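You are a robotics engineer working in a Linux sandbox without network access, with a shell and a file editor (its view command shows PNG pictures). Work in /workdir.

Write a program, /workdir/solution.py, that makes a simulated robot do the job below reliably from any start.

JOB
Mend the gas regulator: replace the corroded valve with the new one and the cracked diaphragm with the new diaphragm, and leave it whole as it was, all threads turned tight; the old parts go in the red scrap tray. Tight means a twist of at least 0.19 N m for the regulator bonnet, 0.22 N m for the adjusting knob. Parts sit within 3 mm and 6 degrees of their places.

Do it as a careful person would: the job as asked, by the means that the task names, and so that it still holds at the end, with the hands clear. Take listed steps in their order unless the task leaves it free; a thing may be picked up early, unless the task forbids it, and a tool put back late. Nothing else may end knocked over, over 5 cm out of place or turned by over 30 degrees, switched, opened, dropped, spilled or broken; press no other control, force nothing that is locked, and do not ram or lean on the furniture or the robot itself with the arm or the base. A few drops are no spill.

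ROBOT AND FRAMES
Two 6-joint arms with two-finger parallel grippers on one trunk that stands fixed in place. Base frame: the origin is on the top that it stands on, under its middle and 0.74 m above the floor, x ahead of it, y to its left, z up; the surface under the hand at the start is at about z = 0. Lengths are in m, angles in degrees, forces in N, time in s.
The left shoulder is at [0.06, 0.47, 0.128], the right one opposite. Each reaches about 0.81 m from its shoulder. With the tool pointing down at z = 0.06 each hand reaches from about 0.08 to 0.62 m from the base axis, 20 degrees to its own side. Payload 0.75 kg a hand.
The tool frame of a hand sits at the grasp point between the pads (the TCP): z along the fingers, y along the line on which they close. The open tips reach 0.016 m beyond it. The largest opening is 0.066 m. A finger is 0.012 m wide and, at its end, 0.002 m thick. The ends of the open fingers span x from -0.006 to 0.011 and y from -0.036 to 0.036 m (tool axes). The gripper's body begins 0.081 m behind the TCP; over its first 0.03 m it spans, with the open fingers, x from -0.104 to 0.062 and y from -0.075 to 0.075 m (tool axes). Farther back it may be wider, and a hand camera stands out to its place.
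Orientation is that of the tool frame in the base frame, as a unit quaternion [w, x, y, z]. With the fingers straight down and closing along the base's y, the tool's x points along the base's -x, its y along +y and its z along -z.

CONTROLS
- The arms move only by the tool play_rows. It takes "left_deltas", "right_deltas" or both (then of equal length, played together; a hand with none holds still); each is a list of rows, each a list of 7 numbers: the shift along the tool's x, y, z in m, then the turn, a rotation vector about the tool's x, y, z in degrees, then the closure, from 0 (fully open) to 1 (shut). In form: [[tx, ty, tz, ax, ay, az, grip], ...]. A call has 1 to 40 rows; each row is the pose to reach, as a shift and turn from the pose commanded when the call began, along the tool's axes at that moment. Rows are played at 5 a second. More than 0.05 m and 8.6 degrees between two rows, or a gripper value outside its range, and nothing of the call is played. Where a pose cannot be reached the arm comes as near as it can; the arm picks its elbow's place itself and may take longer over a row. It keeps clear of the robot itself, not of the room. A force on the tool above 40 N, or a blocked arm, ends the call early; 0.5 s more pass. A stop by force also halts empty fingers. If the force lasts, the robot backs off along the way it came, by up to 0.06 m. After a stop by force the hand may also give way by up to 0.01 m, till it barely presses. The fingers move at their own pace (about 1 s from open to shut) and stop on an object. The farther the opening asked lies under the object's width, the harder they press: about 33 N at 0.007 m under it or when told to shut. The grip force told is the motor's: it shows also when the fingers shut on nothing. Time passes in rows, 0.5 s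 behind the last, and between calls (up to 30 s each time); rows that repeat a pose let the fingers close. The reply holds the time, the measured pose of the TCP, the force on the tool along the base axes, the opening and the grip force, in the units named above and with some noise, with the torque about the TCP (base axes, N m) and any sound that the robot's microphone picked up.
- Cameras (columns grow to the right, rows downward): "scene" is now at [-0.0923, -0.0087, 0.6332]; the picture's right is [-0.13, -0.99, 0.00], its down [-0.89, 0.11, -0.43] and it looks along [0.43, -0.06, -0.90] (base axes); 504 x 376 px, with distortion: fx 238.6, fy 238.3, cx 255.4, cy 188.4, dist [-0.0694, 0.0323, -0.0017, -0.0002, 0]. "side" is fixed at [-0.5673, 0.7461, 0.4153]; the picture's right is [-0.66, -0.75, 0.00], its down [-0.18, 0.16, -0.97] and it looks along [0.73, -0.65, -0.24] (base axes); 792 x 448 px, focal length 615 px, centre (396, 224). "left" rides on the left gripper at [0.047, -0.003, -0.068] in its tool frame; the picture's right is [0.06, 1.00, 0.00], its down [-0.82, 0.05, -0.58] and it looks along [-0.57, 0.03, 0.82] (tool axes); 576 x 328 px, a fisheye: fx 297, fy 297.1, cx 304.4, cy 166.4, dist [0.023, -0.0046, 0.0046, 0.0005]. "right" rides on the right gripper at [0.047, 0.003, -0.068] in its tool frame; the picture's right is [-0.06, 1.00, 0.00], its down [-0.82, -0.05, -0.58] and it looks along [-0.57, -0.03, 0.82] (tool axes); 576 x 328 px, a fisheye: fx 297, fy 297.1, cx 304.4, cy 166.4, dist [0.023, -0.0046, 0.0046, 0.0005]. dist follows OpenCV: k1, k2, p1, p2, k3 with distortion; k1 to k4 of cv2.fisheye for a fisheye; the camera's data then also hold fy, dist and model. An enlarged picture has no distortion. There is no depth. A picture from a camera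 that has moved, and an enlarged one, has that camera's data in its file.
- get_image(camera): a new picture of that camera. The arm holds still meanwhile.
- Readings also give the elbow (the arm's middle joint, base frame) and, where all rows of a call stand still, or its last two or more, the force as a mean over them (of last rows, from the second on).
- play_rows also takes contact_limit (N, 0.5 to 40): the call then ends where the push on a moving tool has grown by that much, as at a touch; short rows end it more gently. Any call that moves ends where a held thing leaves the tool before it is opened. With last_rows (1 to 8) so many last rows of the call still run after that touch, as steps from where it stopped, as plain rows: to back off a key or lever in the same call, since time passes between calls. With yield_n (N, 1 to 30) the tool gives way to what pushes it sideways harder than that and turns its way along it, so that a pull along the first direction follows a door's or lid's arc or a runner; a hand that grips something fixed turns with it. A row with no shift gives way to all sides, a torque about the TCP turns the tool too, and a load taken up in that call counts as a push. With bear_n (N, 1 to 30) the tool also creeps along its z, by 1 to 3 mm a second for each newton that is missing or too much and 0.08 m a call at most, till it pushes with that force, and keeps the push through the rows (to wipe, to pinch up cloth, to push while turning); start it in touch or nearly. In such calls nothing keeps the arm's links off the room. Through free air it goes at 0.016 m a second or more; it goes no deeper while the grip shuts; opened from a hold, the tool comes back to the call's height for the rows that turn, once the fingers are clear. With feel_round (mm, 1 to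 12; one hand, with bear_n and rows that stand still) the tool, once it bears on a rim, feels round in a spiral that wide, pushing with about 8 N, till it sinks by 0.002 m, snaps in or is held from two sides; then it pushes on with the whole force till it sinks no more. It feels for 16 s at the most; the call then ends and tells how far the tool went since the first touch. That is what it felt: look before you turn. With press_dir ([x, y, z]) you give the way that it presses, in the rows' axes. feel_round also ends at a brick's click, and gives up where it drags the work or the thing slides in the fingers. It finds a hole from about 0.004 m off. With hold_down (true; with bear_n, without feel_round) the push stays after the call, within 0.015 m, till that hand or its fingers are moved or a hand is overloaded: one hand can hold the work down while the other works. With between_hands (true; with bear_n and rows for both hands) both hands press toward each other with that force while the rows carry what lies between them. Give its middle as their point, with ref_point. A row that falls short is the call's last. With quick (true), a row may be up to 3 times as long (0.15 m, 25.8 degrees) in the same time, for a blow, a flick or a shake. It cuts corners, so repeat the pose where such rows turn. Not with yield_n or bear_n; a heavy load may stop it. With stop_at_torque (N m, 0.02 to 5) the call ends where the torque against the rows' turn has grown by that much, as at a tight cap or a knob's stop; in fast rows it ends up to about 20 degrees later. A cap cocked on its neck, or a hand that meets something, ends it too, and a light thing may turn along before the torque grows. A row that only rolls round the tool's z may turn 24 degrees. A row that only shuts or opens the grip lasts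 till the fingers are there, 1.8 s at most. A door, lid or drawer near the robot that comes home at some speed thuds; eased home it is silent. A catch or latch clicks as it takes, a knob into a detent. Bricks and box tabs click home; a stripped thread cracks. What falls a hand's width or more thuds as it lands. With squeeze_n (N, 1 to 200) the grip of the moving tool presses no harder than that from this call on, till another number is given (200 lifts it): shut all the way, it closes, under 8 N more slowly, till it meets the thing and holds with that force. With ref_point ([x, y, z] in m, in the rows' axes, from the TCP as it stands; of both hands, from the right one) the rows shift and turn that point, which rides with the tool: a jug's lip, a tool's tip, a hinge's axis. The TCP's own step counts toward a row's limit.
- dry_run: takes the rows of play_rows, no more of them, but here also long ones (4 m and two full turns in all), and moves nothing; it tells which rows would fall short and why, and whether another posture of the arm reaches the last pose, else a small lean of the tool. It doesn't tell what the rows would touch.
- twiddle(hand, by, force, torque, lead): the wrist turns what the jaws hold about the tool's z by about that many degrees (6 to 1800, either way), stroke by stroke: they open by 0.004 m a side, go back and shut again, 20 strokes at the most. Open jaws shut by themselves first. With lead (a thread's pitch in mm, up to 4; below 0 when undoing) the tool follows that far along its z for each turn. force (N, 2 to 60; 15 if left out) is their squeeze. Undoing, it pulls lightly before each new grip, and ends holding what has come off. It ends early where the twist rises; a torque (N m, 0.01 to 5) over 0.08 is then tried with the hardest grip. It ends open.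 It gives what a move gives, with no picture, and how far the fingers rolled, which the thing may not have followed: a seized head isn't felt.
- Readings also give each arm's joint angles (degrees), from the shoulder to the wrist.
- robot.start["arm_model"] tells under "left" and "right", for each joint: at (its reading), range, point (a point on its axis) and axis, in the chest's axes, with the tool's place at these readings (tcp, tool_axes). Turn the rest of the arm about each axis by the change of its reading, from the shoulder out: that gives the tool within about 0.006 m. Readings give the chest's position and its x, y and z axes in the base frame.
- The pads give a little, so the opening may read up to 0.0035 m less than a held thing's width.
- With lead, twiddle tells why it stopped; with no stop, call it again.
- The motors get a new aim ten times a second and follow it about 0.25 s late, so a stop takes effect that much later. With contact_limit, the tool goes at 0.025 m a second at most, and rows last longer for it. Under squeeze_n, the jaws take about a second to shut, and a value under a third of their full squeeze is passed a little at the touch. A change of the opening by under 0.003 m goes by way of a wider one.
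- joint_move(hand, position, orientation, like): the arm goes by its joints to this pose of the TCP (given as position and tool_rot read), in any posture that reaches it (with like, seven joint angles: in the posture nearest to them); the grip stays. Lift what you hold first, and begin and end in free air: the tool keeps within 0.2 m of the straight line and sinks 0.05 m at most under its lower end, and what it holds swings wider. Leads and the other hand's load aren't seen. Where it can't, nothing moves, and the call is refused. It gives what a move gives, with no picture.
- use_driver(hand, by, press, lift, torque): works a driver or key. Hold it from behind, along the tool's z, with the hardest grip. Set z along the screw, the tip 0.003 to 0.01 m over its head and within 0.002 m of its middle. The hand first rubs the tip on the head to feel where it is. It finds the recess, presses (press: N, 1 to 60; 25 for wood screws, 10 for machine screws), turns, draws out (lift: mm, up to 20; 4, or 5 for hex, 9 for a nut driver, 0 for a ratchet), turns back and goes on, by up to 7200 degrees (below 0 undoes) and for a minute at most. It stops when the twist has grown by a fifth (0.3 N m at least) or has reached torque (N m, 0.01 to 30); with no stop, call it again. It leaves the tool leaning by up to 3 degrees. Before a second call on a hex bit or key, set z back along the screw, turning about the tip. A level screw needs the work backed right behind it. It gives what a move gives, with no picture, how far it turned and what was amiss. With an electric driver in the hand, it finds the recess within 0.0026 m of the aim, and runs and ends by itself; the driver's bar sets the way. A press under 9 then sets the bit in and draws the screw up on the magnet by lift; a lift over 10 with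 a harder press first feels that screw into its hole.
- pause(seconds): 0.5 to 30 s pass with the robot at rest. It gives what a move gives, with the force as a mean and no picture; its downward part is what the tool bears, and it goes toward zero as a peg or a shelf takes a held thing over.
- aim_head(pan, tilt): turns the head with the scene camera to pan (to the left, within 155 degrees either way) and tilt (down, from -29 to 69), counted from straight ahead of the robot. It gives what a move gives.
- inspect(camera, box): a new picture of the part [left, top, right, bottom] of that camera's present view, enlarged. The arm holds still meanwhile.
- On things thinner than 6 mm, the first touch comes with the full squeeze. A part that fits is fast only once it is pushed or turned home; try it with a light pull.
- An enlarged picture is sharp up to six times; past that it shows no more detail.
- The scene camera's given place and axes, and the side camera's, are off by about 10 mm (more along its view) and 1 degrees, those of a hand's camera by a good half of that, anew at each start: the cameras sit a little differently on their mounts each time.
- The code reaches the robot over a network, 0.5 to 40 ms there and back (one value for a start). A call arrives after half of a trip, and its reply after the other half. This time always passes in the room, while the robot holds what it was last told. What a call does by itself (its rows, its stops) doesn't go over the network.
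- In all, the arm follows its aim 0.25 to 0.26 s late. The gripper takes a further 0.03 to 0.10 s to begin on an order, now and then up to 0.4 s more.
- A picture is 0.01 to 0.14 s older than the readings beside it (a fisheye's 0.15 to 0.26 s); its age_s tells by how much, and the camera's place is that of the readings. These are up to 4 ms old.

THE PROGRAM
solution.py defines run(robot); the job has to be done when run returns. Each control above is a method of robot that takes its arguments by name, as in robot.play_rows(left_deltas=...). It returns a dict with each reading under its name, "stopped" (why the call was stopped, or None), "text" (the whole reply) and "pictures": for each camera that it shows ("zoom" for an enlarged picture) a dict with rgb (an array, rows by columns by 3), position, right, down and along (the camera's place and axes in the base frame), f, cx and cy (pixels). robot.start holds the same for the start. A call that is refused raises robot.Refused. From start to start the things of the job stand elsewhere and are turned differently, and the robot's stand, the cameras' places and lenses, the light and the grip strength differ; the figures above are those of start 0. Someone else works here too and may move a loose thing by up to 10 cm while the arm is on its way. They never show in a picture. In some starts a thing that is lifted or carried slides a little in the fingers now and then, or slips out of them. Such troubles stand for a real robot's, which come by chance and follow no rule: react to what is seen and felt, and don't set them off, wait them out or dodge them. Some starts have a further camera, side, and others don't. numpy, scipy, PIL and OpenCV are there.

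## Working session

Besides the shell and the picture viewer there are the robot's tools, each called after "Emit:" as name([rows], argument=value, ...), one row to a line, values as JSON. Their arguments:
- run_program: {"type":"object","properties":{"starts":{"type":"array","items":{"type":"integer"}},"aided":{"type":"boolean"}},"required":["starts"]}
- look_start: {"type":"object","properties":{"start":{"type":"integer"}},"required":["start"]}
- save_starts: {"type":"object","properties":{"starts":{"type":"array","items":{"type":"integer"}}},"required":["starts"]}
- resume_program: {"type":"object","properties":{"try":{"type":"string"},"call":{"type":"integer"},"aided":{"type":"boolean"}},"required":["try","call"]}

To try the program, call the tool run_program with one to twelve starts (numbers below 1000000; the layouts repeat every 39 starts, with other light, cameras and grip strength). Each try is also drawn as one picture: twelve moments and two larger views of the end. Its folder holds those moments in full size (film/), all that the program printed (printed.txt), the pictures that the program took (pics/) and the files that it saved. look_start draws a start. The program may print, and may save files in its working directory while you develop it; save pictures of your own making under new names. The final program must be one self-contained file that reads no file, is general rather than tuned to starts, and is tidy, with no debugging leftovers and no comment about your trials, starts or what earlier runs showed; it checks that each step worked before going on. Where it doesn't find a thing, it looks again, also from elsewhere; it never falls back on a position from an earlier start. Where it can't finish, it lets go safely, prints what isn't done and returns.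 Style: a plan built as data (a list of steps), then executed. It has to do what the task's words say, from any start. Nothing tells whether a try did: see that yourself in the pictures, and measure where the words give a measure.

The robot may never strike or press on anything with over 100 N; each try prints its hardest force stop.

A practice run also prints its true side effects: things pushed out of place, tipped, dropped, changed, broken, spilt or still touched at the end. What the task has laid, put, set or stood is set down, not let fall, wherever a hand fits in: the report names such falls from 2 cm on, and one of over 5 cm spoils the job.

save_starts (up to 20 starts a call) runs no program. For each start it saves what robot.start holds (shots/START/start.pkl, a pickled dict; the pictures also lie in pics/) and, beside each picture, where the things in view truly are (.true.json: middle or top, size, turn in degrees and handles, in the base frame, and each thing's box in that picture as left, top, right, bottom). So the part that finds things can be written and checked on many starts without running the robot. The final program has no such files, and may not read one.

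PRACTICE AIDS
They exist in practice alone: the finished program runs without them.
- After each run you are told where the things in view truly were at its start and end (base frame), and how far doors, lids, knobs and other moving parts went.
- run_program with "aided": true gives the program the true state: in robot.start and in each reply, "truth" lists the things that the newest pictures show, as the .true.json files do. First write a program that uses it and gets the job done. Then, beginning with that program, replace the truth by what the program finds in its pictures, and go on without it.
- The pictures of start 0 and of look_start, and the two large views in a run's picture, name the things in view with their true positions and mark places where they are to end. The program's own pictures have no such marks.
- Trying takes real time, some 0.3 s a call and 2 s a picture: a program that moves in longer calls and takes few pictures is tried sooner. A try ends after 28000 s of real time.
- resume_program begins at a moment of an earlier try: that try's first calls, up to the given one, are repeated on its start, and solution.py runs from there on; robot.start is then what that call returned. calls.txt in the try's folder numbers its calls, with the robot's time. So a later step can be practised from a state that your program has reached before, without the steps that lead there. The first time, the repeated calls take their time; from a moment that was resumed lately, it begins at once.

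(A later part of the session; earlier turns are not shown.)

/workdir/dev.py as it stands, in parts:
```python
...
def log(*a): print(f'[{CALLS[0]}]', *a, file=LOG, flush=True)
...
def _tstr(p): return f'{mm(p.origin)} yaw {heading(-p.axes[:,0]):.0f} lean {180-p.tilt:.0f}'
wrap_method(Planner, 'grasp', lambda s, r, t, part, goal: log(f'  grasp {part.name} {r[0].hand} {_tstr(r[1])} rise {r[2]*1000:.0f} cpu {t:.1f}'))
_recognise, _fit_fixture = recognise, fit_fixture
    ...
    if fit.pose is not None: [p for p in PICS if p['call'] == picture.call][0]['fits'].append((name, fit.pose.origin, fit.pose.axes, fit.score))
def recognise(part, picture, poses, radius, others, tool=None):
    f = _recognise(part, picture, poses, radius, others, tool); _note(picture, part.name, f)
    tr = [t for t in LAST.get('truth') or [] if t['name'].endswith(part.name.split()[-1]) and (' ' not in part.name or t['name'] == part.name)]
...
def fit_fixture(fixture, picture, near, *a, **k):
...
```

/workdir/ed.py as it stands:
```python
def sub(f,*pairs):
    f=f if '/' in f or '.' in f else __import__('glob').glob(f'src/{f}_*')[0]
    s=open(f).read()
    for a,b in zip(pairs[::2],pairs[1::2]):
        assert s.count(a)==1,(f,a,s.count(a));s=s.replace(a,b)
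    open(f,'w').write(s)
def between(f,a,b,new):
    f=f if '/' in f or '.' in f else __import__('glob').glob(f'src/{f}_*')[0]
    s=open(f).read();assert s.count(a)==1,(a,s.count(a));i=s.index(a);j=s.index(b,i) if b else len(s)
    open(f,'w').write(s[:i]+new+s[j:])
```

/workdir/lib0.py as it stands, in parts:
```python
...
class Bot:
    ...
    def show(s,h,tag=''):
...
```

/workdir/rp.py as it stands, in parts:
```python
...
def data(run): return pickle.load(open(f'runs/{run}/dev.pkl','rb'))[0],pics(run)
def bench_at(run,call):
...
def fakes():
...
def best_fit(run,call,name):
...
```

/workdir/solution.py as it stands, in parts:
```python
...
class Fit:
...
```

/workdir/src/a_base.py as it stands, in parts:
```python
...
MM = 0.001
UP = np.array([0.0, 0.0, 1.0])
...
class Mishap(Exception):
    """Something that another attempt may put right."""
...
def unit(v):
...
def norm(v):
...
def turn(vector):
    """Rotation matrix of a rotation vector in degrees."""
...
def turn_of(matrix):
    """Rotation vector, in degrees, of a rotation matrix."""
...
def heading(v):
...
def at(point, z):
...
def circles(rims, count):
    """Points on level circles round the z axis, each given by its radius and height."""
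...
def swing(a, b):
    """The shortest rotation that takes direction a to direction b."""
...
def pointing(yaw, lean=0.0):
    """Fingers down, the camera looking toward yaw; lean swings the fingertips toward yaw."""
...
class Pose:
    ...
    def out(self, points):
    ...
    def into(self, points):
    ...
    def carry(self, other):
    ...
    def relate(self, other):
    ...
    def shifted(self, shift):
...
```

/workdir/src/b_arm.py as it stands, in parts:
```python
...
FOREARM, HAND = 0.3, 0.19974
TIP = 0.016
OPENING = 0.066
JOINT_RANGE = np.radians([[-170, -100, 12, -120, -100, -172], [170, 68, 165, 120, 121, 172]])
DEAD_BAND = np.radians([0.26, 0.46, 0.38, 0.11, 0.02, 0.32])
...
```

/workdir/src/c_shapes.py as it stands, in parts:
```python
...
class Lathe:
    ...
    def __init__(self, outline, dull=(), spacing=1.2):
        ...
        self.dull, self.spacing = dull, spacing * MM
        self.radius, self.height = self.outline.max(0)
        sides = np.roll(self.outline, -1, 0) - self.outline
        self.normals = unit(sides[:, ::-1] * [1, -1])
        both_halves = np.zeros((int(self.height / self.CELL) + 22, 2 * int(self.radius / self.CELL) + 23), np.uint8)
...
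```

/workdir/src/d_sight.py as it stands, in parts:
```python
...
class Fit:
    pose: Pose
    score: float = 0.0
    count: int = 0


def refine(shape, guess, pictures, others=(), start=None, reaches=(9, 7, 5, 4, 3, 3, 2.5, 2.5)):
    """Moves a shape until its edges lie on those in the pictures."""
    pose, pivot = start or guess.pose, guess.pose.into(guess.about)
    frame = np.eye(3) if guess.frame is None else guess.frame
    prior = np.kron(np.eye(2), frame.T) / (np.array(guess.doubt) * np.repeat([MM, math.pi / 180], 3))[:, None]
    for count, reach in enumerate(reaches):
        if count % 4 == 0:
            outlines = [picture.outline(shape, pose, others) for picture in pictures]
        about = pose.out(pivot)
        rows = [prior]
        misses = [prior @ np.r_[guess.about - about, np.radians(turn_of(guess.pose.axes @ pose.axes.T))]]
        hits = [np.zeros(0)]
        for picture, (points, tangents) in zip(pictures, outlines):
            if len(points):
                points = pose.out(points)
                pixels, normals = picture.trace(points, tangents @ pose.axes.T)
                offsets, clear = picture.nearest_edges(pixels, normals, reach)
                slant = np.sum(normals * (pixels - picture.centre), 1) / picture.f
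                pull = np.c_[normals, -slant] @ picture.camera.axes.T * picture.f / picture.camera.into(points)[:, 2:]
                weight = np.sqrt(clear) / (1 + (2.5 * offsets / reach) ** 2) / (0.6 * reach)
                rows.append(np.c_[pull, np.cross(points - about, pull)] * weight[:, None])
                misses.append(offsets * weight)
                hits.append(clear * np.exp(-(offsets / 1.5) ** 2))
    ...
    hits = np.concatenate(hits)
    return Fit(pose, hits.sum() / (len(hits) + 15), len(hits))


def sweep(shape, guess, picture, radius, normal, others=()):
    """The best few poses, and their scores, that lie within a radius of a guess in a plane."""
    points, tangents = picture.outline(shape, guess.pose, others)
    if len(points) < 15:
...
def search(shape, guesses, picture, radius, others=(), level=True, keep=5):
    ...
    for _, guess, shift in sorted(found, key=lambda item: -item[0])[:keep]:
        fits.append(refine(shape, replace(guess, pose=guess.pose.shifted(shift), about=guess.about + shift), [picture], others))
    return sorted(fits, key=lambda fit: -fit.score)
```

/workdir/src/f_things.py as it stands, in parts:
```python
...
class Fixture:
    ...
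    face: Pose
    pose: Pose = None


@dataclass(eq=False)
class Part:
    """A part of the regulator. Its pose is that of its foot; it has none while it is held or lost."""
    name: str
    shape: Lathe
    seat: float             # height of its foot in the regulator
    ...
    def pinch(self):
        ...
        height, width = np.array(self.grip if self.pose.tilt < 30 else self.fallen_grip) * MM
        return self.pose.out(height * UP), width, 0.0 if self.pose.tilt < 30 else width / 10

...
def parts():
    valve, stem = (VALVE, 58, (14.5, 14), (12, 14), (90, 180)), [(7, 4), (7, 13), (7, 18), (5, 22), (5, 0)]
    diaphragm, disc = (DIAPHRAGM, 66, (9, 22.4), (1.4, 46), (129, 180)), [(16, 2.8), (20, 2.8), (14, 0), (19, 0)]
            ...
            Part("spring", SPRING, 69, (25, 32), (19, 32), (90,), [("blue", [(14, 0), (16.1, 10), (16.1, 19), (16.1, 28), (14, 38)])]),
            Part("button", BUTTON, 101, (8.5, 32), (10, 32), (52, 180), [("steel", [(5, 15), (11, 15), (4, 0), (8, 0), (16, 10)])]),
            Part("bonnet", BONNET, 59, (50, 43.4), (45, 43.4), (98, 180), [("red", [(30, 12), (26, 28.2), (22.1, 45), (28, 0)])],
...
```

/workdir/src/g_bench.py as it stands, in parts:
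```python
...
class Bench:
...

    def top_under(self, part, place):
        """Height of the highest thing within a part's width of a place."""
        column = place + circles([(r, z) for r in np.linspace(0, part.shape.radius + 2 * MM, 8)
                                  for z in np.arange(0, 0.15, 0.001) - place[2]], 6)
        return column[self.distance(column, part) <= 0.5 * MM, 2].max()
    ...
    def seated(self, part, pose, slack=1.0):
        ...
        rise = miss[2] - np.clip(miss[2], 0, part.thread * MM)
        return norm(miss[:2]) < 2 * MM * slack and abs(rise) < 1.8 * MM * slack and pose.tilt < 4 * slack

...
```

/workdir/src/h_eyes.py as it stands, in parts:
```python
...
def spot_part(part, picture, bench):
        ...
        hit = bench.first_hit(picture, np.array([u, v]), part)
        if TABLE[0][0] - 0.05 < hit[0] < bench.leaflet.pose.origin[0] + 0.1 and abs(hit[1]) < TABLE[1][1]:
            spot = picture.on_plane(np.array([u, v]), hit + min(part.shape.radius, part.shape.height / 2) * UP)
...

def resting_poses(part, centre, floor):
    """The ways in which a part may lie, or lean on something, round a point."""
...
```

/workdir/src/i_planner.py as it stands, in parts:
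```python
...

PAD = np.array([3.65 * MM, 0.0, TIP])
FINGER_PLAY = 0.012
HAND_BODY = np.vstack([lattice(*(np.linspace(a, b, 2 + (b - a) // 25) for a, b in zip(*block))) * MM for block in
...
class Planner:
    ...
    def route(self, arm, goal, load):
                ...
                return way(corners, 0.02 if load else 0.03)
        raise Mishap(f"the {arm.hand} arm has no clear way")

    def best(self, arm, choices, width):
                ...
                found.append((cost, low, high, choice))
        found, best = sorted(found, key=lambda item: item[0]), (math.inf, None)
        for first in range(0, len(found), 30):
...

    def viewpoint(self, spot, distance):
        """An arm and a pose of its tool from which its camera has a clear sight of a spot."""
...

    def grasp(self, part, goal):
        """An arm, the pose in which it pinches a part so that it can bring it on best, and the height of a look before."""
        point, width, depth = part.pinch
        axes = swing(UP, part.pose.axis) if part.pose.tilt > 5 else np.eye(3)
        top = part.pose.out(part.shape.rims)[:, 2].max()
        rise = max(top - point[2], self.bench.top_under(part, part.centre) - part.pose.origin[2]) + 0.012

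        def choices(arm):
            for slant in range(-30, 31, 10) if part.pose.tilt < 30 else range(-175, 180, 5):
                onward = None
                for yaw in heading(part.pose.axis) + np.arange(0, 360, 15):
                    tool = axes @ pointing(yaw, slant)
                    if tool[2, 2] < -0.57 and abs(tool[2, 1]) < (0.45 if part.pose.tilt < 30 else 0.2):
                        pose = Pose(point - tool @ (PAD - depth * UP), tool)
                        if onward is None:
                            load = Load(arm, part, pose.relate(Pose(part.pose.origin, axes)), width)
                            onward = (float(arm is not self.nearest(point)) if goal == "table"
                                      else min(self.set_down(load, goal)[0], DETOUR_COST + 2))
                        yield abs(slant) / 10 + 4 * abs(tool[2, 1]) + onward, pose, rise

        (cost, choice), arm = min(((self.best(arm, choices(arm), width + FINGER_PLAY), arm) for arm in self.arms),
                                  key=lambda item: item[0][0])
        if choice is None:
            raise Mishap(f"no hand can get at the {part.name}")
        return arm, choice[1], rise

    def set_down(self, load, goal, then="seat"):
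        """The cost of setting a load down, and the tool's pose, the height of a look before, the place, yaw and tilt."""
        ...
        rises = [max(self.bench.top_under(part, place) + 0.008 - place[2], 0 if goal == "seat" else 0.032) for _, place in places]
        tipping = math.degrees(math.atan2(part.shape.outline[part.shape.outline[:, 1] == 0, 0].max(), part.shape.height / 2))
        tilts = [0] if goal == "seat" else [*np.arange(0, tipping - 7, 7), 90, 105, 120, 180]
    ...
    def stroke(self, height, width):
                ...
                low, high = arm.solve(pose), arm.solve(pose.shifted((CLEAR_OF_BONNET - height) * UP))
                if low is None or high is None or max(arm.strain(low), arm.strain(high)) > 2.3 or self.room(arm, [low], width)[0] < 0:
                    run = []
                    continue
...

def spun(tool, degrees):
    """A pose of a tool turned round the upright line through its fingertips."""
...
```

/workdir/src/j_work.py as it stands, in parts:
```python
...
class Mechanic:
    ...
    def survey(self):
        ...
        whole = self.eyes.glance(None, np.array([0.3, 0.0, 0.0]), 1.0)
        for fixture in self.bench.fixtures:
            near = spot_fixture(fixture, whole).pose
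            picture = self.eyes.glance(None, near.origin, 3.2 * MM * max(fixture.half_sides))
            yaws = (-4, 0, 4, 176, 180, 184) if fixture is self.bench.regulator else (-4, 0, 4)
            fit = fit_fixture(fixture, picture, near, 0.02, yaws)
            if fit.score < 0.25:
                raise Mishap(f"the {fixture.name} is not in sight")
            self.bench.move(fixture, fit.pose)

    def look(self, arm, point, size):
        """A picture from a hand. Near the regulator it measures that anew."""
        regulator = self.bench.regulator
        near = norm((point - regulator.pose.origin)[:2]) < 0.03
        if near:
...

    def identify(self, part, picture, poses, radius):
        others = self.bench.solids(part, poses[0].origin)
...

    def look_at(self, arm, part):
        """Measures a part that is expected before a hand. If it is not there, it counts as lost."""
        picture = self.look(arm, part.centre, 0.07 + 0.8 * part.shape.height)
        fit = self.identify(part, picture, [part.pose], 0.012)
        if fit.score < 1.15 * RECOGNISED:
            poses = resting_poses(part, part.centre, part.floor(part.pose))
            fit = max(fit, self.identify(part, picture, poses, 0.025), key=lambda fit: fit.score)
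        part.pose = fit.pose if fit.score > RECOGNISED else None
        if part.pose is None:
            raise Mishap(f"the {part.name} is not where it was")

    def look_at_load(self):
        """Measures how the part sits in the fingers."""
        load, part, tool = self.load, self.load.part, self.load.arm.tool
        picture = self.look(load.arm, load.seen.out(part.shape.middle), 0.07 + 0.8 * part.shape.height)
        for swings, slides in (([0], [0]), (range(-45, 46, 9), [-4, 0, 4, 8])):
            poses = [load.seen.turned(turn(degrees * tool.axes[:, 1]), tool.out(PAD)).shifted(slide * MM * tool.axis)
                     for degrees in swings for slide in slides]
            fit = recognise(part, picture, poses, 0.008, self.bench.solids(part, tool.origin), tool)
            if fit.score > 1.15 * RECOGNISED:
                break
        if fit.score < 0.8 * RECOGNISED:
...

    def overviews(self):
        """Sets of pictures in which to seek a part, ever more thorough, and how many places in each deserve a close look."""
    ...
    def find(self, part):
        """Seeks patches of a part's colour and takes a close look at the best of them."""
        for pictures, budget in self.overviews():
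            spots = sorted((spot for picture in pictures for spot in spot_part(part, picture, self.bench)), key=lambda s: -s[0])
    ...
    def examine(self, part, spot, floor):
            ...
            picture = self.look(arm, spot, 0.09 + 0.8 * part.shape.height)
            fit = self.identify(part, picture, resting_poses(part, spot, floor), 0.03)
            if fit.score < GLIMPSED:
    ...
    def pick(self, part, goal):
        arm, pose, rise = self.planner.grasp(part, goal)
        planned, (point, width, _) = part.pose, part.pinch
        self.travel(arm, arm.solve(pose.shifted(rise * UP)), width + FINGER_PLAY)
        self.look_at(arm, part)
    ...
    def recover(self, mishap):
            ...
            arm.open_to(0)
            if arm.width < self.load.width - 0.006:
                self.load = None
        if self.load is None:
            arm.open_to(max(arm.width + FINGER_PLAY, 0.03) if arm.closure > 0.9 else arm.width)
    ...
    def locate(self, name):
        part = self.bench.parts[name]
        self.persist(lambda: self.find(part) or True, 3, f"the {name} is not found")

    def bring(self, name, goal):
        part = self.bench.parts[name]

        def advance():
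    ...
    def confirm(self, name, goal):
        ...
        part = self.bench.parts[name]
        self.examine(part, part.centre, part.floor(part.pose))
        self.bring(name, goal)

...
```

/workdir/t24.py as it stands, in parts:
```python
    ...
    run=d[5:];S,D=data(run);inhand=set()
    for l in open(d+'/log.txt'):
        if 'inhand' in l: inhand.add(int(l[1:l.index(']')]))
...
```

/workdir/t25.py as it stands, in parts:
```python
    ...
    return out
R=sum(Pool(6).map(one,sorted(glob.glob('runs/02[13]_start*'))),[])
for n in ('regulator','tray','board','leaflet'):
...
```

```bash
cd /workdir && cp -r src src_ctx4 && python3 - <<'E'
from ed import *
# ---- survey
between('j','        for fixture in self.bench.fixtures:\n            near = spot_fixture','    def look(self','''        for fixture in self.bench.fixtures:
            yaws, fit = (-4, 0, 4, 176, 180, 184) if fixture is self.bench.regulator else (-4, 0, 4), Fit(None)
            for near in spot_fixture(fixture, whole):
                picture = self.eyes.glance(None, near.origin, 3.2 * MM * max(fixture.half_sides))
                fit = max(fit, fit_fixture(fixture, picture, near, 0.025, yaws))
                if fit.score > RECOGNISED:
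                    break
            if fit.score > 0.8 * RECOGNISED:
                self.bench.move(fixture, fit.pose)
            elif fixture.pose is None:
                raise Mishap(f"the {fixture.name} is not in sight")

''')
sub('d','''    score: float = 0.0
    count: int = 0
''','''    score: float = 0.0

    def __lt__(self, other):
        return self.score < other.score
''','hits.sum() / (len(hits) + 15), len(hits))','hits.sum() / (len(hits) + 15))',
'return sorted(fits, key=lambda fit: -fit.score)','return sorted(fits, reverse=True)',
'def refine(shape, guess, pictures, others=(), start=None, reaches','def refine(shape, guess, picture, others=(), reaches',
'lie on those in the pictures.','lie on those in a picture.','start or guess.pose, guess.pose.into','guess.pose, guess.pose.into',
'about=guess.about + shift), [picture], others)','about=guess.about + shift), picture, others)')
between('d','    for count, reach in enumerate(reaches):','\n\ndef sweep','''    for count, reach in enumerate(reaches):
        if count % 4 == 0:
            outline, tangents = picture.outline(shape, pose, others)
            if len(outline) < 5:
                return Fit(pose)
        about, points = pose.out(pivot), pose.out(outline)
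        pixels, normals = picture.trace(points, tangents @ pose.axes.T)
        offsets, clear = picture.nearest_edges(pixels, normals, reach)
        slant = np.sum(normals * (pixels - picture.centre), 1) / picture.f
        pull = np.c_[normals, -slant] @ picture.camera.axes.T * picture.f / picture.camera.into(points)[:, 2:]
        weight = np.sqrt(clear) / (1 + (2.5 * offsets / reach) ** 2) / (0.6 * reach)
        strayed = np.r_[guess.about - about, np.radians(turn_of(guess.pose.axes @ pose.axes.T))]
        rows = np.vstack([prior, np.c_[pull, np.cross(points - about, pull)] * weight[:, None]])
        step = np.linalg.lstsq(rows, np.r_[prior @ strayed, offsets * weight], rcond=None)[0]
        pose = pose.turned(turn(np.degrees(step[3:])), about).shifted(step[:3])
    return Fit(pose, np.sum(clear * np.exp(-(offsets / 1.5) ** 2)) / (len(points) + 15))
''')
# ---- recognition
between('h','def recognise','def resting_poses','''def recognise(part, picture, poses, radius, others, trust, tool=None):
    """The best fit of a part, lying or in a tool's fingers, near any of some poses. Trust weighs what the edges show."""
    doubt, frame = ((4, 1.5, 4, 4, 12, 4), tool.axes) if tool else ((5, 5, 2, 8, 8, 8), None)

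    def weighed(fits):
        return max((Fit(fit.pose, fit.score * trust(fit.pose) / part.sharpness) for fit in fits), default=Fit(None))

    def best(poses, radius, level):
        guesses = [Guess(pose, pose.out(part.shape.middle), doubt, frame) for pose in poses]
        return weighed(search(part.shape, guesses, picture, radius, others, level, keep=min(4 + len(poses) // 2, 14)))

    unmoved = Guess(poses[0], poses[0].out(part.shape.middle), (0.5, 0.5, 0.5, 1, 1, 1))
    found = max(best(poses, radius, not tool), weighed([refine(part.shape, unmoved, picture, others, (3, 3, 2.5, 2.5))]))
    for _ in range(2):
        if not GLIMPSED < found.score < CLEAR:
            break
        centre = found.pose.out(part.shape.middle)
        sight = unit(centre - picture.camera.origin)
        nearby = [found.pose.turned(turn(picture.camera.axes @ tilt), centre).shifted(depth * MM * sight)
                  for tilt in ([0, 0, 0], [7, 0, 0], [-7, 0, 0], [0, 7, 0], [0, -7, 0]) for depth in (-5, 0, 5)]
        found, before = max(found, best(nearby, 0.004, False)), found
        if found.score < before.score + 0.02:
            break
    return found


def recognise_lying(part, picture, poses, radius, bench):
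    """A fit counts less where the part's colours are missing, or where it would float or sink into something."""
    others = bench.solids(part, poses[0].origin)

    def trust(pose):
        gap = abs(bench.distance(pose.out(part.shape.rims), part).min())
        return min(2 * painted(part, pose, picture, others), 1) / (1 + (max(gap - 2 * MM, 0) / (1.5 * MM)) ** 2)

    return recognise(part, picture, poses, radius, others, trust)


def recognise_held(part, picture, expected, tool, bench):
    """A fit counts a little less where the part would have slid in the fingers."""
    ends = np.outer([0, part.shape.height], UP)

    def trust(pose):
        return 1 - 0.2 * np.clip(np.abs(pose.out(ends) - expected.out(ends)).max() / (2 * MM) - 0.5, 0, 1)

    for swings, slides in (([0], [0]), (range(-45, 46, 9), [-4, 0, 4, 8])):
        poses = [expected.turned(turn(degrees * tool.axes[:, 1]), tool.out(PAD)).shifted(slide * MM * tool.axis)
                 for degrees in sorted(swings, key=abs) for slide in sorted(slides, key=abs)]
        fit = recognise(part, picture, poses, 0.008, bench.solids(part, tool.origin), trust, tool)
        if fit.score > RECOGNISED:
            break
    return fit


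''')
sub('h','''        if TABLE[0][0] - 0.05 < hit[0] < bench.leaflet.pose.origin[0] + 0.1 and abs(hit[1]) < TABLE[1][1]:''',
'''        drawn = LEAFLET.distance(bench.leaflet.pose.into(hit)) < 1 * MM
        if TABLE[0][0] - 0.05 < hit[0] < bench.leaflet.pose.origin[0] + 0.1 and abs(hit[1]) < TABLE[1][1] and not drawn:''')
between('j','    def identify(','    def overviews','''    def look_at(self, arm, part):
        """Measures a part that is expected before a hand. If it is not there, it counts as lost."""
        picture = self.look(arm, part.centre, 0.07 + 0.8 * part.shape.height)
        fit = recognise_lying(part, picture, [part.pose], 0.012, self.bench)
        if fit.score < CLEAR:
            fit = max(fit, recognise_lying(part, picture, resting_poses(part, part.centre, part.floor(part.pose)), 0.025, self.bench))
        if fit.score < RECOGNISED:
            part.pose = None
            raise Mishap(f"the {part.name} is not where it was")
        part.pose = fit.pose

    def look_at_load(self):
        """Measures how the part sits in the fingers."""
        load, part, tool = self.load, self.load.part, self.load.arm.tool
        picture = self.look(load.arm, load.seen.out(part.shape.middle), 0.07 + 0.8 * part.shape.height)
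        fit = recognise_held(part, picture, load.seen, tool, self.bench)
        if fit.score < 0.7 * RECOGNISED:
            raise Mishap(f"the {part.name} is not clearly seen in the hand")
        load.pose = tool.relate(fit.pose)

''')
sub('j','fit = self.identify(part, picture, resting_poses(part, spot, floor), 0.03)','''seat = [self.bench.seat(part).shifted(part.thread * MM * UP)] if self.bench.in_cup(spot) else []
            fit = recognise_lying(part, picture, seat + resting_poses(part, spot, floor), 0.03, self.bench)''')
sub('i','PAD = np.array([3.65 * MM, 0.0, TIP])\n','')
sub('b','TIP = 0.016\n','TIP = 0.016\nPAD = np.array([3.65 * MM, 0.0, TIP])\n')
sub('dev.py','''def recognise(part, picture, poses, radius, others, tool=None):
    f = _recognise(part, picture, poses, radius, others, tool);''','''def recognise(part, picture, poses, radius, others, trust, tool=None):
    f = _recognise(part, picture, poses, radius, others, trust, tool);''')
E
cat > t26.py <<'E'
"""replay in-hand looks, chained; report jumps"""
from rp import *
from multiprocessing import Pool
def one(d):
    run=d[5:];S,D=data(run);out=[];prev=None;seq=[]
    for l in open(d+'/log.txt'):
        if ' grasp ' in l or 'STEP 3' in l: seq.append(None)
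        if 'inhand' in l and ' n1 ' in l: seq.append((int(l[1:l.index(']')]),l.split('see ')[1].split(' n1')[0]))
    for e in seq:
        if e is None: prev=None;continue
        c,name=e;P=load(run,c,D);tool=Pose(*D[c]['tool']);old=tool.relate([Pose(o,a) for n,o,a,s in D[c]['fits'] if n==name][0])
        if prev is None: prev=old;continue
        B,_=bench_at(run,c);part=B.parts[name];part.pose=None
        f=recognise_held(part,P,tool.carry(prev),tool,B);new=tool.relate(f.pose);ends=np.outer([0,part.shape.height],UP)
        tr=[t for t in D[c]['truth'] or [] if t['name'].endswith(name.split()[-1]) and (' ' not in name or t['name']==name)]
        out.append((run,c,name,f.score,np.abs(new.out(ends)-prev.out(ends)).max()*1000,np.abs(new.out(ends)-old.out(ends)).max()*1000,f.pose.tilt,tool.carry(old).tilt,tr[0]['tilt'] if tr else -1));prev=new
    return out
R=sum(Pool(2).map(one,sorted(glob.glob('runs/02[13]_start*'))),[])
for n in sorted({r[2] for r in R}):
    r=np.array([x[3:] for x in R if x[2]==n]);k=r[:,5]>=0;print(n,len(r),'score',np.percentile(r[:,0],[0,5,50]).round(2),'jump',np.percentile(r[:,1],[50,90,100]).round(1),'tilt err new/old',np.percentile(abs(r[k,3]-r[k,5]),[50,95,100]).round(1),np.percentile(abs(r[k,4]-r[k,5]),[50,95,100]).round(1))
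for x in R:
    if x[4]>1.5 or x[5]>1.5: print(x[0][:3],x[0][9:],*x[1:3],np.round(x[3:],2))
E
time python3 t26.py
```

```text
bonnet 69 score [0.39 0.47 0.56] jump [0.2 0.8 1.6] tilt err new/old [0.4 0.8 1.4] [0.4 0.8 1.3]
button 63 score [0.34 0.35 0.6 ] jump [0.1 0.2 1. ] tilt err new/old [  0.4   1.  179.9] [  0.4   1.  179.9]
corroded valve 18 score [0.44 0.44 0.52] jump [0.2 0.6 1. ] tilt err new/old [0.3 0.6 0.7] [0.3 0.6 0.7]
cracked diaphragm 19 score [0.54 0.54 0.63] jump [0.1 0.3 3.5] tilt err new/old [0.3 0.7 0.7] [0.3 0.7 0.7]
new diaphragm 38 score [0.5  0.51 0.6 ] jump [0.1 0.3 5. ] tilt err new/old [0.4 0.7 1.4] [0.4 0.7 1.4]
new valve 38 score [0.48 0.54 0.63] jump [0.2 0.7 1.1] tilt err new/old [0.4 1.2 1.5] [0.4 1.2 1.5]
ring 56 score [0.6  0.62 0.69] jump [0.1 0.1 0.2] tilt err new/old [0.3 0.6 0.7] [0.3 0.6 0.7]
spring 64 score [0.33 0.37 0.52] jump [0.3 0.8 2.4] tilt err new/old [  0.4   3.2 178.5] [  0.4   6.2 178.7]
021 10 376 new diaphragm [0.55 4.96 0.   1.07 1.07 1.  ]
021 7 528 bonnet [0.4  1.56 0.19 1.42 1.3  0.  ]
021 9 299 cracked diaphragm [0.54 3.52 0.   0.4  0.4  0.  ]
023 15 495 spring [0.42 0.44 2.56 1.56 4.21 1.  ]
023 15 505 spring [0.42 0.6  3.81 3.94 0.95 4.  ]
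023 15 507 spring [0.41 0.1  2.31 0.7  0.98 1.  ]
023 15 529 spring [ 0.4   1.21  3.5  21.16 14.61 18.  ]
023 15 533 spring [0.37 0.79 1.81 5.26 8.6  2.  ]
023 15 551 spring [0.33 0.64 4.49 2.68 4.78 1.  ]
023 15 562 spring [ 0.37  2.43  6.31 31.53 18.48 29.  ]
023 15 564 spring [0.36 0.3  3.59 4.62 1.38 2.  ]
023 18 476 spring [0.47 1.73 0.07 1.53 1.44 2.  ]
real	1m11.799s
user	2m19.048s
sys	0m1.021s
```

```bash
cd /workdir && cat > t27.py <<'E'
"""replay resting looks with all resting poses; compare with truth"""
from rp import *
from multiprocessing import Pool
def one(d):
    run=d[5:];S,D=data(run);out=[];inhand=set();seen={}
    for l in open(d+'/log.txt'):
        if 'inhand' in l: inhand.add(int(l[1:l.index(']')]))
    for c,p in D.items():
        for name in {f[0] for f in p['fits']}-{'regulator','tray','board','leaflet'}:
            if c in inhand: continue
            sc=max(f[3] for f in p['fits'] if f[0]==name);old=best_fit(run,c,name);B,k=bench_at(run,c);part=B.parts[name]
            tr=[t for t in p['truth'] or [] if t['name'].endswith(name.split()[-1]) and (' ' not in name or t['name']==name)]
            near=lambda po:bool(tr) and norm(po.out(part.shape.middle)[:2]-tr[0]['centre'][:2])<.012 and (abs(po.tilt-tr[0]['tilt'])<15 or name in('spring','ring') and abs(180-po.tilt-tr[0]['tilt'])<15)
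            seen[name]=seen.get(name,0)+1
            if near(old) and sc>.5 and (c+len(name))%7 or not near(old) and sc<.25 or name=='bonnet' and seen[name]>3: continue
            P=load(run,c,D);part.pose=old;floor=part.floor(old);floor=0 if abs(floor)<.006 else floor
            f=max(recognise_lying(part,P,[old],.012,B),recognise_lying(part,P,resting_poses(part,part.centre,floor),.025,B))
            out.append((run,c,name,near(old),bool(f.pose) and near(f.pose),sc,f.score,f.pose.tilt if f.pose else -1,tr[0]['tilt'] if tr else -1))
    return out
R=sum(Pool(2).map(one,sorted(glob.glob('runs/02[13]_start*'))),[]);pickle.dump(R,open('/tmp/t27.pkl','wb'))
for n in sorted({r[2] for r in R}):
    print(n,'true',np.sort([x[6] for x in R if x[2]==n and x[4]])[:6].round(2),sum(x[2]==n and x[4] for x in R),'false',np.sort([x[6] for x in R if x[2]==n and not x[4]])[::-1][:6].round(2))
for x in R:
    if x[4] and x[6]<.4 or not x[4] and (x[6]>.33 or x[3]): print(x[0][:3],x[0][9:],*x[1:5],np.round(x[5:],2))
E
time python3 t27.py
```

```text
bonnet true [0.46 0.51 0.53 0.54 0.55 0.55] 15 false [0.59 0.12]
button true [0.4  0.41 0.42 0.42 0.42 0.43] 32 false [0.48 0.43 0.36 0.26 0.25 0.01]
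corroded valve true [0.47 0.47 0.48 0.49 0.5  0.5 ] 18 false [0.27 0.  ]
cracked diaphragm true [0.46 0.5  0.51 0.54 0.57 0.62] 13 false [0.36 0.07 0.  ]
new diaphragm true [0.58 0.58 0.6  0.63 0.66 0.66] 26 false []
new valve true [0.34 0.61 0.61 0.63 0.67 0.68] 7 false [0.31]
ring true [0.61 0.62 0.66 0.66 0.67 0.7 ] 15 false [0.03 0.  ]
spring true [0.05 0.1  0.13 0.14 0.14 0.15] 48 false [0.34 0.33 0.16 0.08 0.01 0.  ]
023 0 200 button False False [ 0.43  0.43 58.14 -1.  ]
023 0 204 spring True True [ 0.13  0.14 10.11  0.  ]
023 0 224 spring True True [0.36 0.36 1.36 0.  ]
023 0 239 spring True True [0.27 0.37 2.12 0.  ]
023 0 272 spring True True [0.29 0.3  4.04 0.  ]
023 0 281 spring True False [ 0.19  0.08 14.86  0.  ]
023 0 315 spring True True [0.34 0.4  2.06 0.  ]
023 0 318 spring True True [0.36 0.37 1.28 0.  ]
023 0 348 spring True True [0.28 0.29 0.77 0.  ]
023 0 350 spring True True [0.29 0.33 4.19 0.  ]
023 0 386 spring True True [0.4  0.4  1.27 0.  ]
023 13 220 button False False [ 0.25  0.36 45.84  1.  ]
023 13 249 spring True True [0.15 0.1  1.62 0.  ]
023 13 268 spring True True [0.35 0.35 1.26 0.  ]
023 13 290 spring True True [ 0.15  0.15 13.89  0.  ]
023 13 310 spring True True [ 0.21  0.2  12.63  0.  ]
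023 13 325 spring True True [ 0.07  0.15 14.44  0.  ]
023 13 351 spring True True [ 0.09  0.13 13.96  0.  ]
023 13 353 spring True True [ 0.06  0.05 12.79  0.  ]
023 13 385 spring True True [0.13 0.14 1.96 0.  ]
023 14 450 spring True True [ 0.36  0.35 89.95 91.  ]
023 15 853 button False False [  0.48   0.48   0.33 180.  ]
023 16 219 spring False False [ 0.39  0.34 15.23  0.  ]
023 16 365 new valve True True [ 0.3   0.34 85.09 90.  ]
023 6 239 bonnet False False [  0.58   0.59 101.7  101.  ]
023 7 272 cracked diaphragm False False [  0.44   0.36 123.9    0.  ]
023 8 580 button True True [  0.4   0.4 178.7 180. ]
real	4m45.739s
user	8m11.607s
sys	0m5.406s
```

```bash
cd /workdir && ./lg 023_start7 255 290 | grep "see\|MISH\|INJ\|STEP\|grasp"; ./lg 023_start16 201 230 | grep "see\|MISH\|INJ\|STEP\|grasp"; python3 v.py 023_start7 3 .7 272 272r; cp pics/m.png pics/m0.png;  python3 v.py 023_start16 3 .7 219 219r; python3 -c "
from PIL import Image
a,b=Image.open('pics/m0.png'),Image.open('pics/m.png');c=Image.new('RGB',(1612,403));c.paste(a,(0,0));c.paste(b,(806,0));c.save('pics/m.png')"
```

```text
[268]    see cracked diaphragm n34 0.14 [441.7 185.7  33. ] tilt 129.3@0 
[272]    see cracked diaphragm n34 0.44 [141.6 -55.5  97.8] tilt 129.0@62  TRUE [0.152, -0.029, 0.076] t0
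[272]   grasp cracked diaphragm right [145.9 -47.5 105.8] yaw 62 lean 24 rise 31 cpu 43.9
[275]    see cracked diaphragm n1 0.43 [140.2 -37.2  94.7] tilt 145.5@69  TRUE [0.152, -0.029, 0.076] t0
[275]   grasp cracked diaphragm left [144.2 -27.   99.8] yaw 69 lean 41 rise 26 cpu 33.9
[279]    see cracked diaphragm n1 0.41 [146.2 -30.1  88.6] tilt 164.3@69  TRUE [0.152, -0.029, 0.076] t0
[279]    see cracked diaphragm n34 0.53 [145.3 -29.8  76.5] tilt 1.2@118  TRUE [0.152, -0.029, 0.076] t0
[279]   grasp cracked diaphragm right [146.3 -26.2 101.5] yaw 73 lean 0 rise 22 cpu 6.3
[283]    see cracked diaphragm n1 0.48 [144.4 -33.4  68. ] tilt 2.2@40  TRUE [0.152, -0.029, 0.076] t0
[283]   grasp cracked diaphragm right [145.9 -29.7  93. ] yaw 70 lean 0 rise 25 cpu 6.5
[285]    see cracked diaphragm n1 0.47 [144.5 -33.4  67.5] tilt 2.1@39  TRUE [0.152, -0.029, 0.076] t0
[201]   INJECT lift spring row 0 of 3
[201]   MISHAP the right arm stopped: the held thing left the tool (injected)
[219]    see spring n33 0.39 [167.1 -10.7  87.5] tilt 14.4@-84  TRUE [0.164, -0.003, 0.088] t0
[222]    see spring n33 0.43 [166.8  -6.4  80.9] tilt 14.0@99  TRUE [0.164, -0.003, 0.088] t0
[222]   grasp spring left [165.8  -0.2 121.5] yaw -81 lean 14 rise 28 cpu 0.2
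[225]    see spring n1 0.45 [166.   -4.9  69.1] tilt 2.1@-40  TRUE [0.164, -0.003, 0.088] t0
[225]   grasp spring right [167.3  -1.9 110.1] yaw 80 lean 0 rise 27 cpu 0.2
[229]    see spring n1 0.50 [166.2  -3.3  67.1] tilt 3.0@-72  TRUE [0.164, -0.003, 0.088] t0
```

View /workdir/pics/m.png

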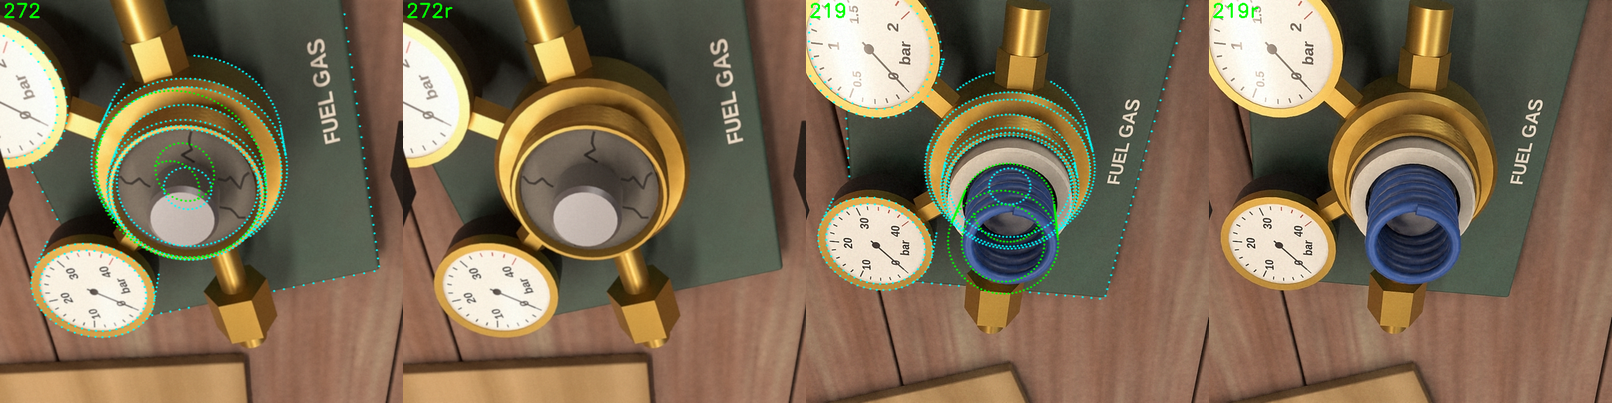

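```bash
cd /workdir && python3 - <<'E'
from ed import *
sub('f','''        return self.pose.out(height * UP), width, 0.0 if self.pose.tilt < 30 else width / 10''',
'''        return self.pose.out(height * UP), width, width / 10 * math.sin(math.radians(self.pose.tilt)) ** 2''',
'(VALVE, 58, (14.5, 14),','(VALVE, 58, (13, 14),','(10, 32), (52, 180)','(9.5, 32), (52, 90, 180)')
sub('c','''        self.radius, self.height = self.outline.max(0)
''','''        self.radius, self.height = self.outline.max(0)
        self.foot = self.outline[self.outline[:, 1] == self.outline[:, 1].min(), 0].max()
''')
sub('i','math.atan2(part.shape.outline[part.shape.outline[:, 1] == 0, 0].max(), part.shape.height / 2)','math.atan2(part.shape.foot, part.shape.height / 2)')
between('i','        found, best = sorted(found','    def viewpoint','''        best = math.inf, None
        for cost, low, high, choice in sorted(found, key=lambda item: item[0]):
            if cost > best[0]:
                break
            room = self.room(arm, [low], width)[0]
            if room > 0 and choice[2] > 0:
                room = self.room(arm, np.linspace(low, high, 2 + int(choice[2] / 0.018)), width).min()
            if room > 0:
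                best = min(best, (cost + 1.5 * max(1 - room / 0.01, 0), choice), key=lambda item: item[0])
        return best

''')
between('i','    def grasp(','    def set_down','''    def grasp(self, part, goal):
        """An arm, the pose in which it pinches a part so as to bring it on best, the height of a look before, and the width."""
        upright = swing(UP, part.pose.axis) if part.pose.tilt > 5 else np.eye(3)
        top = part.pose.out(part.shape.rims)[:, 2].max()
        over = self.bench.top_under(part, part.centre) - part.floor(part.pose)

        def choices(arm, groups, point, width, depth):
            for group in groups:
                onward = None
                for axes in group:
                    if axes[2, 2] < -0.57 and abs(axes[2, 1]) < 0.52:
                        pose = Pose(point - axes @ (PAD - depth * UP), axes)
                        load = Load(arm, part, pose.relate(Pose(part.pose.origin, upright)), width)
                        if onward is None and goal == "table":
                            onward = float(arm is not self.nearest(point))
                        elif onward is None:
                            onward = min(self.set_down(load, goal)[0], DETOUR_COST + 2)
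                        yield load.slant / 10 + 4 * abs(axes[2, 1]) + onward, pose, max(top - point[2], over) + 0.012

        for groups, point, width, depth in pinches(part, upright):
            (_, choice), arm = min(((self.best(arm, choices(arm, groups, point, width, depth), width + FINGER_PLAY), arm)
                                    for arm in self.arms), key=lambda item: item[0][0])
            if choice:
                return arm, choice[1], choice[2], width
        raise Mishap(f"no hand can get at the {part.name}")

''')
sub('i','''def spun(tool''','''def pinches(part, upright):
    """Ways to pinch a part, across it or else end to end: the tool's axes in groups that hold it alike, point, width, depth."""
    yaws = heading(part.pose.axis) + np.arange(0, 360, 15)
    slants = range(-30, 31, 10) if part.pose.tilt < 30 else range(-175, 180, 5)
    yield [[upright @ pointing(yaw, slant) for yaw in yaws] for slant in slants], *part.pinch
    if abs(part.pose.tilt - 90) < 12 and part.shape.height + FINGER_PLAY < OPENING:
        endwise = [pointing(yaw, lean) for yaw in yaws[6::12] for lean in range(-45, 46, 15)]
        yield [endwise], part.centre + (part.shape.foot - 3 * MM) * UP, part.shape.height, 0.0


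def spun(tool''',
'''                if low is None or high is None or max(arm.strain(low), arm.strain(high)) > 2.3 or self.room(arm, [low], width)[0] < 0:
''','''                if (low is None or high is None or max(arm.strain(low), arm.strain(high)) > 2.3
                        or abs(low[5]) > math.radians(163) or self.room(arm, [low], width)[0] < 0):
''')
sub('j','''        arm, pose, rise = self.planner.grasp(part, goal)
        planned, (point, width, _) = part.pose, part.pinch
''','''        arm, pose, rise, width = self.planner.grasp(part, goal)
        planned, point = part.pose, part.pinch[0]
''')
sub('dev.py',"rise {r[2]*1000:.0f} cpu","rise {r[2]*1000:.0f} w {r[3]*1000:.0f} cpu")
E
cat > t28.py <<'E'
"""Monte Carlo: dropped parts round the regulator; can the planner bring them to the seat?"""
from rp import *
from multiprocessing import Pool
import collections
def trial(a):
    name,tilt,seed=a;rng=np.random.default_rng(seed);run=['021_start1','021_start3','021_start5','021_start13','021_start18','023_start15'][seed%6]
    step={'new valve':10,'new diaphragm':11,'ring':12,'spring':13,'button':14,'bonnet':15}[name]
    B,_=bench_at(run,data(run)[0][step]['call']+1);part=B.parts[name];arms=fakes();PL=Planner(B,arms)
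    while True:
        c=B.regulator.pose.origin+np.r_[rng.uniform(-.14,.14,2),0];ax=turn([0,0,rng.uniform(0,360)])@turn([0,tilt,0])
        po=Pose(at(c-ax@part.shape.middle,-(part.shape.rims@ax[2]).min()),ax);l=B.regulator.pose.into(c)
        if abs(l[0])<.09 and -.06<l[1]<.07: po=po.shifted(.014*UP)
        dense=circles([(r,z) for r,z in part.shape.outline]+[(part.shape.outline[2,0],part.shape.height/2)],36)
        if B.distance(po.out(dense),part).min()>-1e-4: break
    part.pose=po;txt='';t0=time.process_time()
    try:
        for k in range(6):
            a,pose,rise,w=PL.grasp(part,'seat');a.width=w+FINGER_PLAY;q=a.solve(pose.shifted(rise*UP));PL.route(a,q,None);a.q=q;a.width=w
            L=Load(a,part,pose.relate(part.pose),w);part.pose=None;g='seat';c,way=PL.set_down(L,g)
            if c>DETOUR_COST: g='table';c,way=PL.set_down(L,g,'seat')
            if way is None: return name,tilt,'noroom',txt,0
            q=a.solve(way[0].shifted(way[1]*UP));PL.route(a,q,L);a.q=q;po=way[0].carry(L.pose)
            t=min((0,*part.rests),key=lambda r:abs(r-po.tilt)) if po.tilt>85 else 0
            ax=turn([0,0,heading(po.axis)])@turn([0,t,0]);part.pose=Pose(at(po.out(part.shape.middle)-ax@part.shape.middle,-(part.shape.rims@ax[2]).min()),ax)
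            txt+=f'{L.slant:.0f}{"e" if w==part.shape.height else ""}>{t} '
            if g=='seat': return name,tilt,'ok',txt,time.process_time()-t0
    except Mishap as e: return name,tilt,str(e)[:9],txt,0
    return name,tilt,'loop',txt,0
if __name__=='__main__':
    N=int(sys.argv[1]);C=[('new valve',0),('new valve',90),('new valve',180),('new diaphragm',0),('new diaphragm',129),('new diaphragm',180),('ring',0),('ring',90),('spring',90),('button',0),('button',52),('button',180),('bonnet',98)]
    R=Pool(2).map(trial,[(*c,s) for c in C for s in range(N)],1)
    for c in C:
        r=[x for x in R if x[:2]==c];print(c,dict(collections.Counter(x[2] for x in r)),'cpu %.0f'%max(x[4] for x in r),[x[3] for x in r if x[2]=='ok'][:3],[x[3] for x in r if x[2]!='ok' and x[3]][:2])
E
time timeout 560 python3 t28.py 6
```

```text
('new valve', 0) {'no hand c': 1, 'ok': 5} cpu 2 ['0>0 ', '0>0 ', '0>0 '] []
('new valve', 90) {'no hand c': 1, 'ok': 5} cpu 6 ['40>0 0>0 ', '100>90 85>90 70>0 0>0 ', '80>0 0>0 '] []
('new valve', 180) {'no hand c': 1, 'ok': 5} cpu 6 ['130>90 70>0 0>0 ', '150>90 70>0 0>0 ', '150>90 35>0 0>0 '] []
('new diaphragm', 0) {'no hand c': 2, 'the left ': 1, 'ok': 3} cpu 2 ['0>0 ', '10>0 ', '20>0 '] []
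('new diaphragm', 129) {'ok': 6} cpu 5 ['95>0 0>0 ', '75>0 0>0 ', '130>129 90>0 0>0 '] []
('new diaphragm', 180) {'no hand c': 1, 'the left ': 1, 'ok': 3, 'loop': 1} cpu 9 ['125>129 110>129 105>129 100>0 10>0 ', '125>129 125>129 115>129 75>0 0>0 ', '130>129 105>129 100>0 10>0 '] ['145>129 125>129 125>129 125>129 125>129 125>129 ']
('ring', 0) {'no hand c': 1, 'the left ': 1, 'ok': 4} cpu 2 ['0>0 ', '0>0 ', '10>0 '] []
('ring', 90) {'ok': 5, 'the left ': 1} cpu 4 ['50>0 0>0 ', '35>0 0>0 ', '85>0 0>0 '] []
('spring', 90) {'ok': 6} cpu 3 ['60>0 0>0 ', '40>0 0>0 ', '80>0 0>0 '] []
('button', 0) {'no hand c': 1, 'ok': 5} cpu 2 ['0>0 ', '10>0 ', '0>0 '] []
('button', 52) {'no hand c': 1, 'ok': 5} cpu 6 ['0>0 ', '55>0 0>0 ', '0>0 '] []
('button', 180) {'no hand c': 1, 'ok': 5} cpu 7 ['130>90 70>0 0>0 ', '150>90 95>90 85>0 0>0 ', '130>90 75>0 0>0 '] []
('bonnet', 98) {'the left ': 1, 'ok': 4, 'no hand c': 1} cpu 3 ['70>0 0>0 ', '70>0 0>0 ', '45>0 0>0 '] ['55>0 ']
real	2m9.568s
user	4m15.243s
sys	0m0.234s
```

```bash
cd /workdir && python3 - <<'E'
from ed import *
sub('f','''    pose: Pose = None

    @property
    def centre''','''    pose: Pose = None
    last_seen: np.ndarray = None

    def lose(self, pose):
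        self.pose, self.last_seen = None, pose.out(self.shape.middle)

    @property
    def centre''')
sub('g','''    def top_under(self, part, place):
        """Height of the highest thing within a part's width of a place."""
        column = place + circles([(r, z) for r in np.linspace(0, part.shape.radius + 2 * MM, 8)
''','''    def top_under(self, part, place, share=1.0):
        """Height of the highest thing at a place, within a share of a part's width."""
        column = place + circles([(r, z) for r in np.linspace(0, share * part.shape.radius + 2 * MM, 8)
''','and abs(rise) < 1.8 * MM * slack and','and -4 * MM < rise < 1.8 * MM * slack and')
sub('h','for swings, slides in (([0], [0]), (range(-45, 46, 9), [-4, 0, 4, 8])):','for swings, slides in (([0], [0]), (range(-45, 46, 9), [-4, 0, 4, 8]), ([-12, 0, 12], range(12, 37, 4))):',
'''    for swings, slides in (([0]''','''    fit = Fit(None)
    for swings, slides in (([0]''','fit = recognise(part, picture, poses, 0.008, bench.solids(part, tool.origin), trust, tool)','fit = max(fit, recognise(part, picture, poses, 0.008, bench.solids(part, tool.origin), trust, tool))')
sub('i','''        raise Mishap(f"the {arm.hand} arm has no clear way")''','''        self.shunned.append(arm.tool_at(goal))
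        raise Mishap(f"the {arm.hand} arm has no clear way")''')
sub('j','''            part.pose = None
            raise Mishap(f"the {part.name} is not where it was")''','''            part.lose(part.pose)
            raise Mishap(f"the {part.name} is not where it was")''',
'''        """Seeks patches of a part's colour and takes a close look at the best of them."""
''','''        """Looks where a part was last, or would have fallen; then at the best patches of its colour."""
        if part.last_seen is not None:
            floor = self.bench.top_under(part, part.last_seen, 0.2)
            if self.examine(part, at(part.last_seen, floor + part.shape.height / 2), floor):
                return
''','''        part.pose = None
        for _ in range(2):
            try:''','''        for _ in range(2):
            try:''',
'''            if arm.width < self.load.width - 0.006:
                self.load = None
''','''            self.load.width = arm.width
            if arm.width < 0.006:
                self.load.part.lose(self.load.seen)
                self.load = None
''','''                self.find(part)
            elif not''','''                self.find(part)
                below = [other for other in self.bench.parts.values() if other.pose and self.bench.lies(other, "seat")]
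                if goal == "seat" and below and not self.bench.in_cup(part.centre):
                    self.confirm(below[-1].name, "seat")
            elif not''','''        self.examine(part, part.centre, part.floor(part.pose))
        self.bring(name, goal)''','''        part.lose(part.pose)
        self.bring(name, goal)''')
E
sed -n '/def find/,/handling parts/p' src/j_work.py; grep -n "fit tray" runs/02[13]_start*/log.txt | python3 -c "
import sys,pickle,numpy as np
S={}
for l in sys.stdin:
    run=l.split('/')[1];c=int(l.split('[')[1].split(']')[0]);S.setdefault(run,[]).append((c,float(l.split('fit tray ')[1][:4])))
H=[]
for r,v in S.items():
    h={p['call']:p['hand'] for p in pickle.load(open(f'runs/{r}/dev.pkl','rb'))[1]};H+=[(s,r[:3]+r[9:],c) for c,s in v if h[c]!='scene']
print(sorted(H)[:8],len(H))"
```

```text
    def find(self, part):
        """Looks where a part was last, or would have fallen; then at the best patches of its colour."""
        if part.last_seen is not None:
            floor = self.bench.top_under(part, part.last_seen, 0.2)
            if self.examine(part, at(part.last_seen, floor + part.shape.height / 2), floor):
                return
        for pictures, budget in self.overviews():
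            spots = sorted((spot for picture in pictures for spot in spot_part(part, picture, self.bench)), key=lambda s: -s[0])
            examined = []
            for clearness, spot, floor in spots:
                if len(examined) == budget or clearness < (0.15 if len(pictures) == 1 else 0):
                    break
                if all(norm(spot - other) > 0.025 for other in examined):
                    examined.append(spot)
                    if self.examine(part, spot, floor):
                        return
        raise Failed(f"the {part.name} is nowhere to be seen")

    def examine(self, part, spot, floor):
        """Looks for a part at a spot, and once more from another side if it is only glimpsed."""
        for _ in range(2):
            try:
                arm, pose = self.planner.viewpoint(spot, 0.15 + part.shape.height)
                self.travel(arm, arm.solve(pose), OPENING)
            except Mishap:
                return False
            picture = self.look(arm, spot, 0.09 + 0.8 * part.shape.height)
            seat = [self.bench.seat(part).shifted(part.thread * MM * UP)] if self.bench.in_cup(spot) else []
            fit = recognise_lying(part, picture, seat + resting_poses(part, spot, floor), 0.03, self.bench)
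            if fit.score < GLIMPSED:
                return False
            spot, floor = fit.pose.out(part.shape.middle), part.floor(fit.pose)
            if fit.score > (1.15 * RECOGNISED if floor < 0.02 or self.bench.in_cup(spot) else CLEAR):
                part.pose = fit.pose
                return True
            self.planner.shunned.append(arm.tool)
        return False

    # ------------------------------------------------------------ handling parts
[(0.25, '02113', 293), (0.27, '0212', 316), (0.27, '02314', 273), (0.27, '02316', 328), (0.28, '0238', 301), (0.3, '0213', 303), (0.31, '0211', 298), (0.31, '02110', 307)] 38
```

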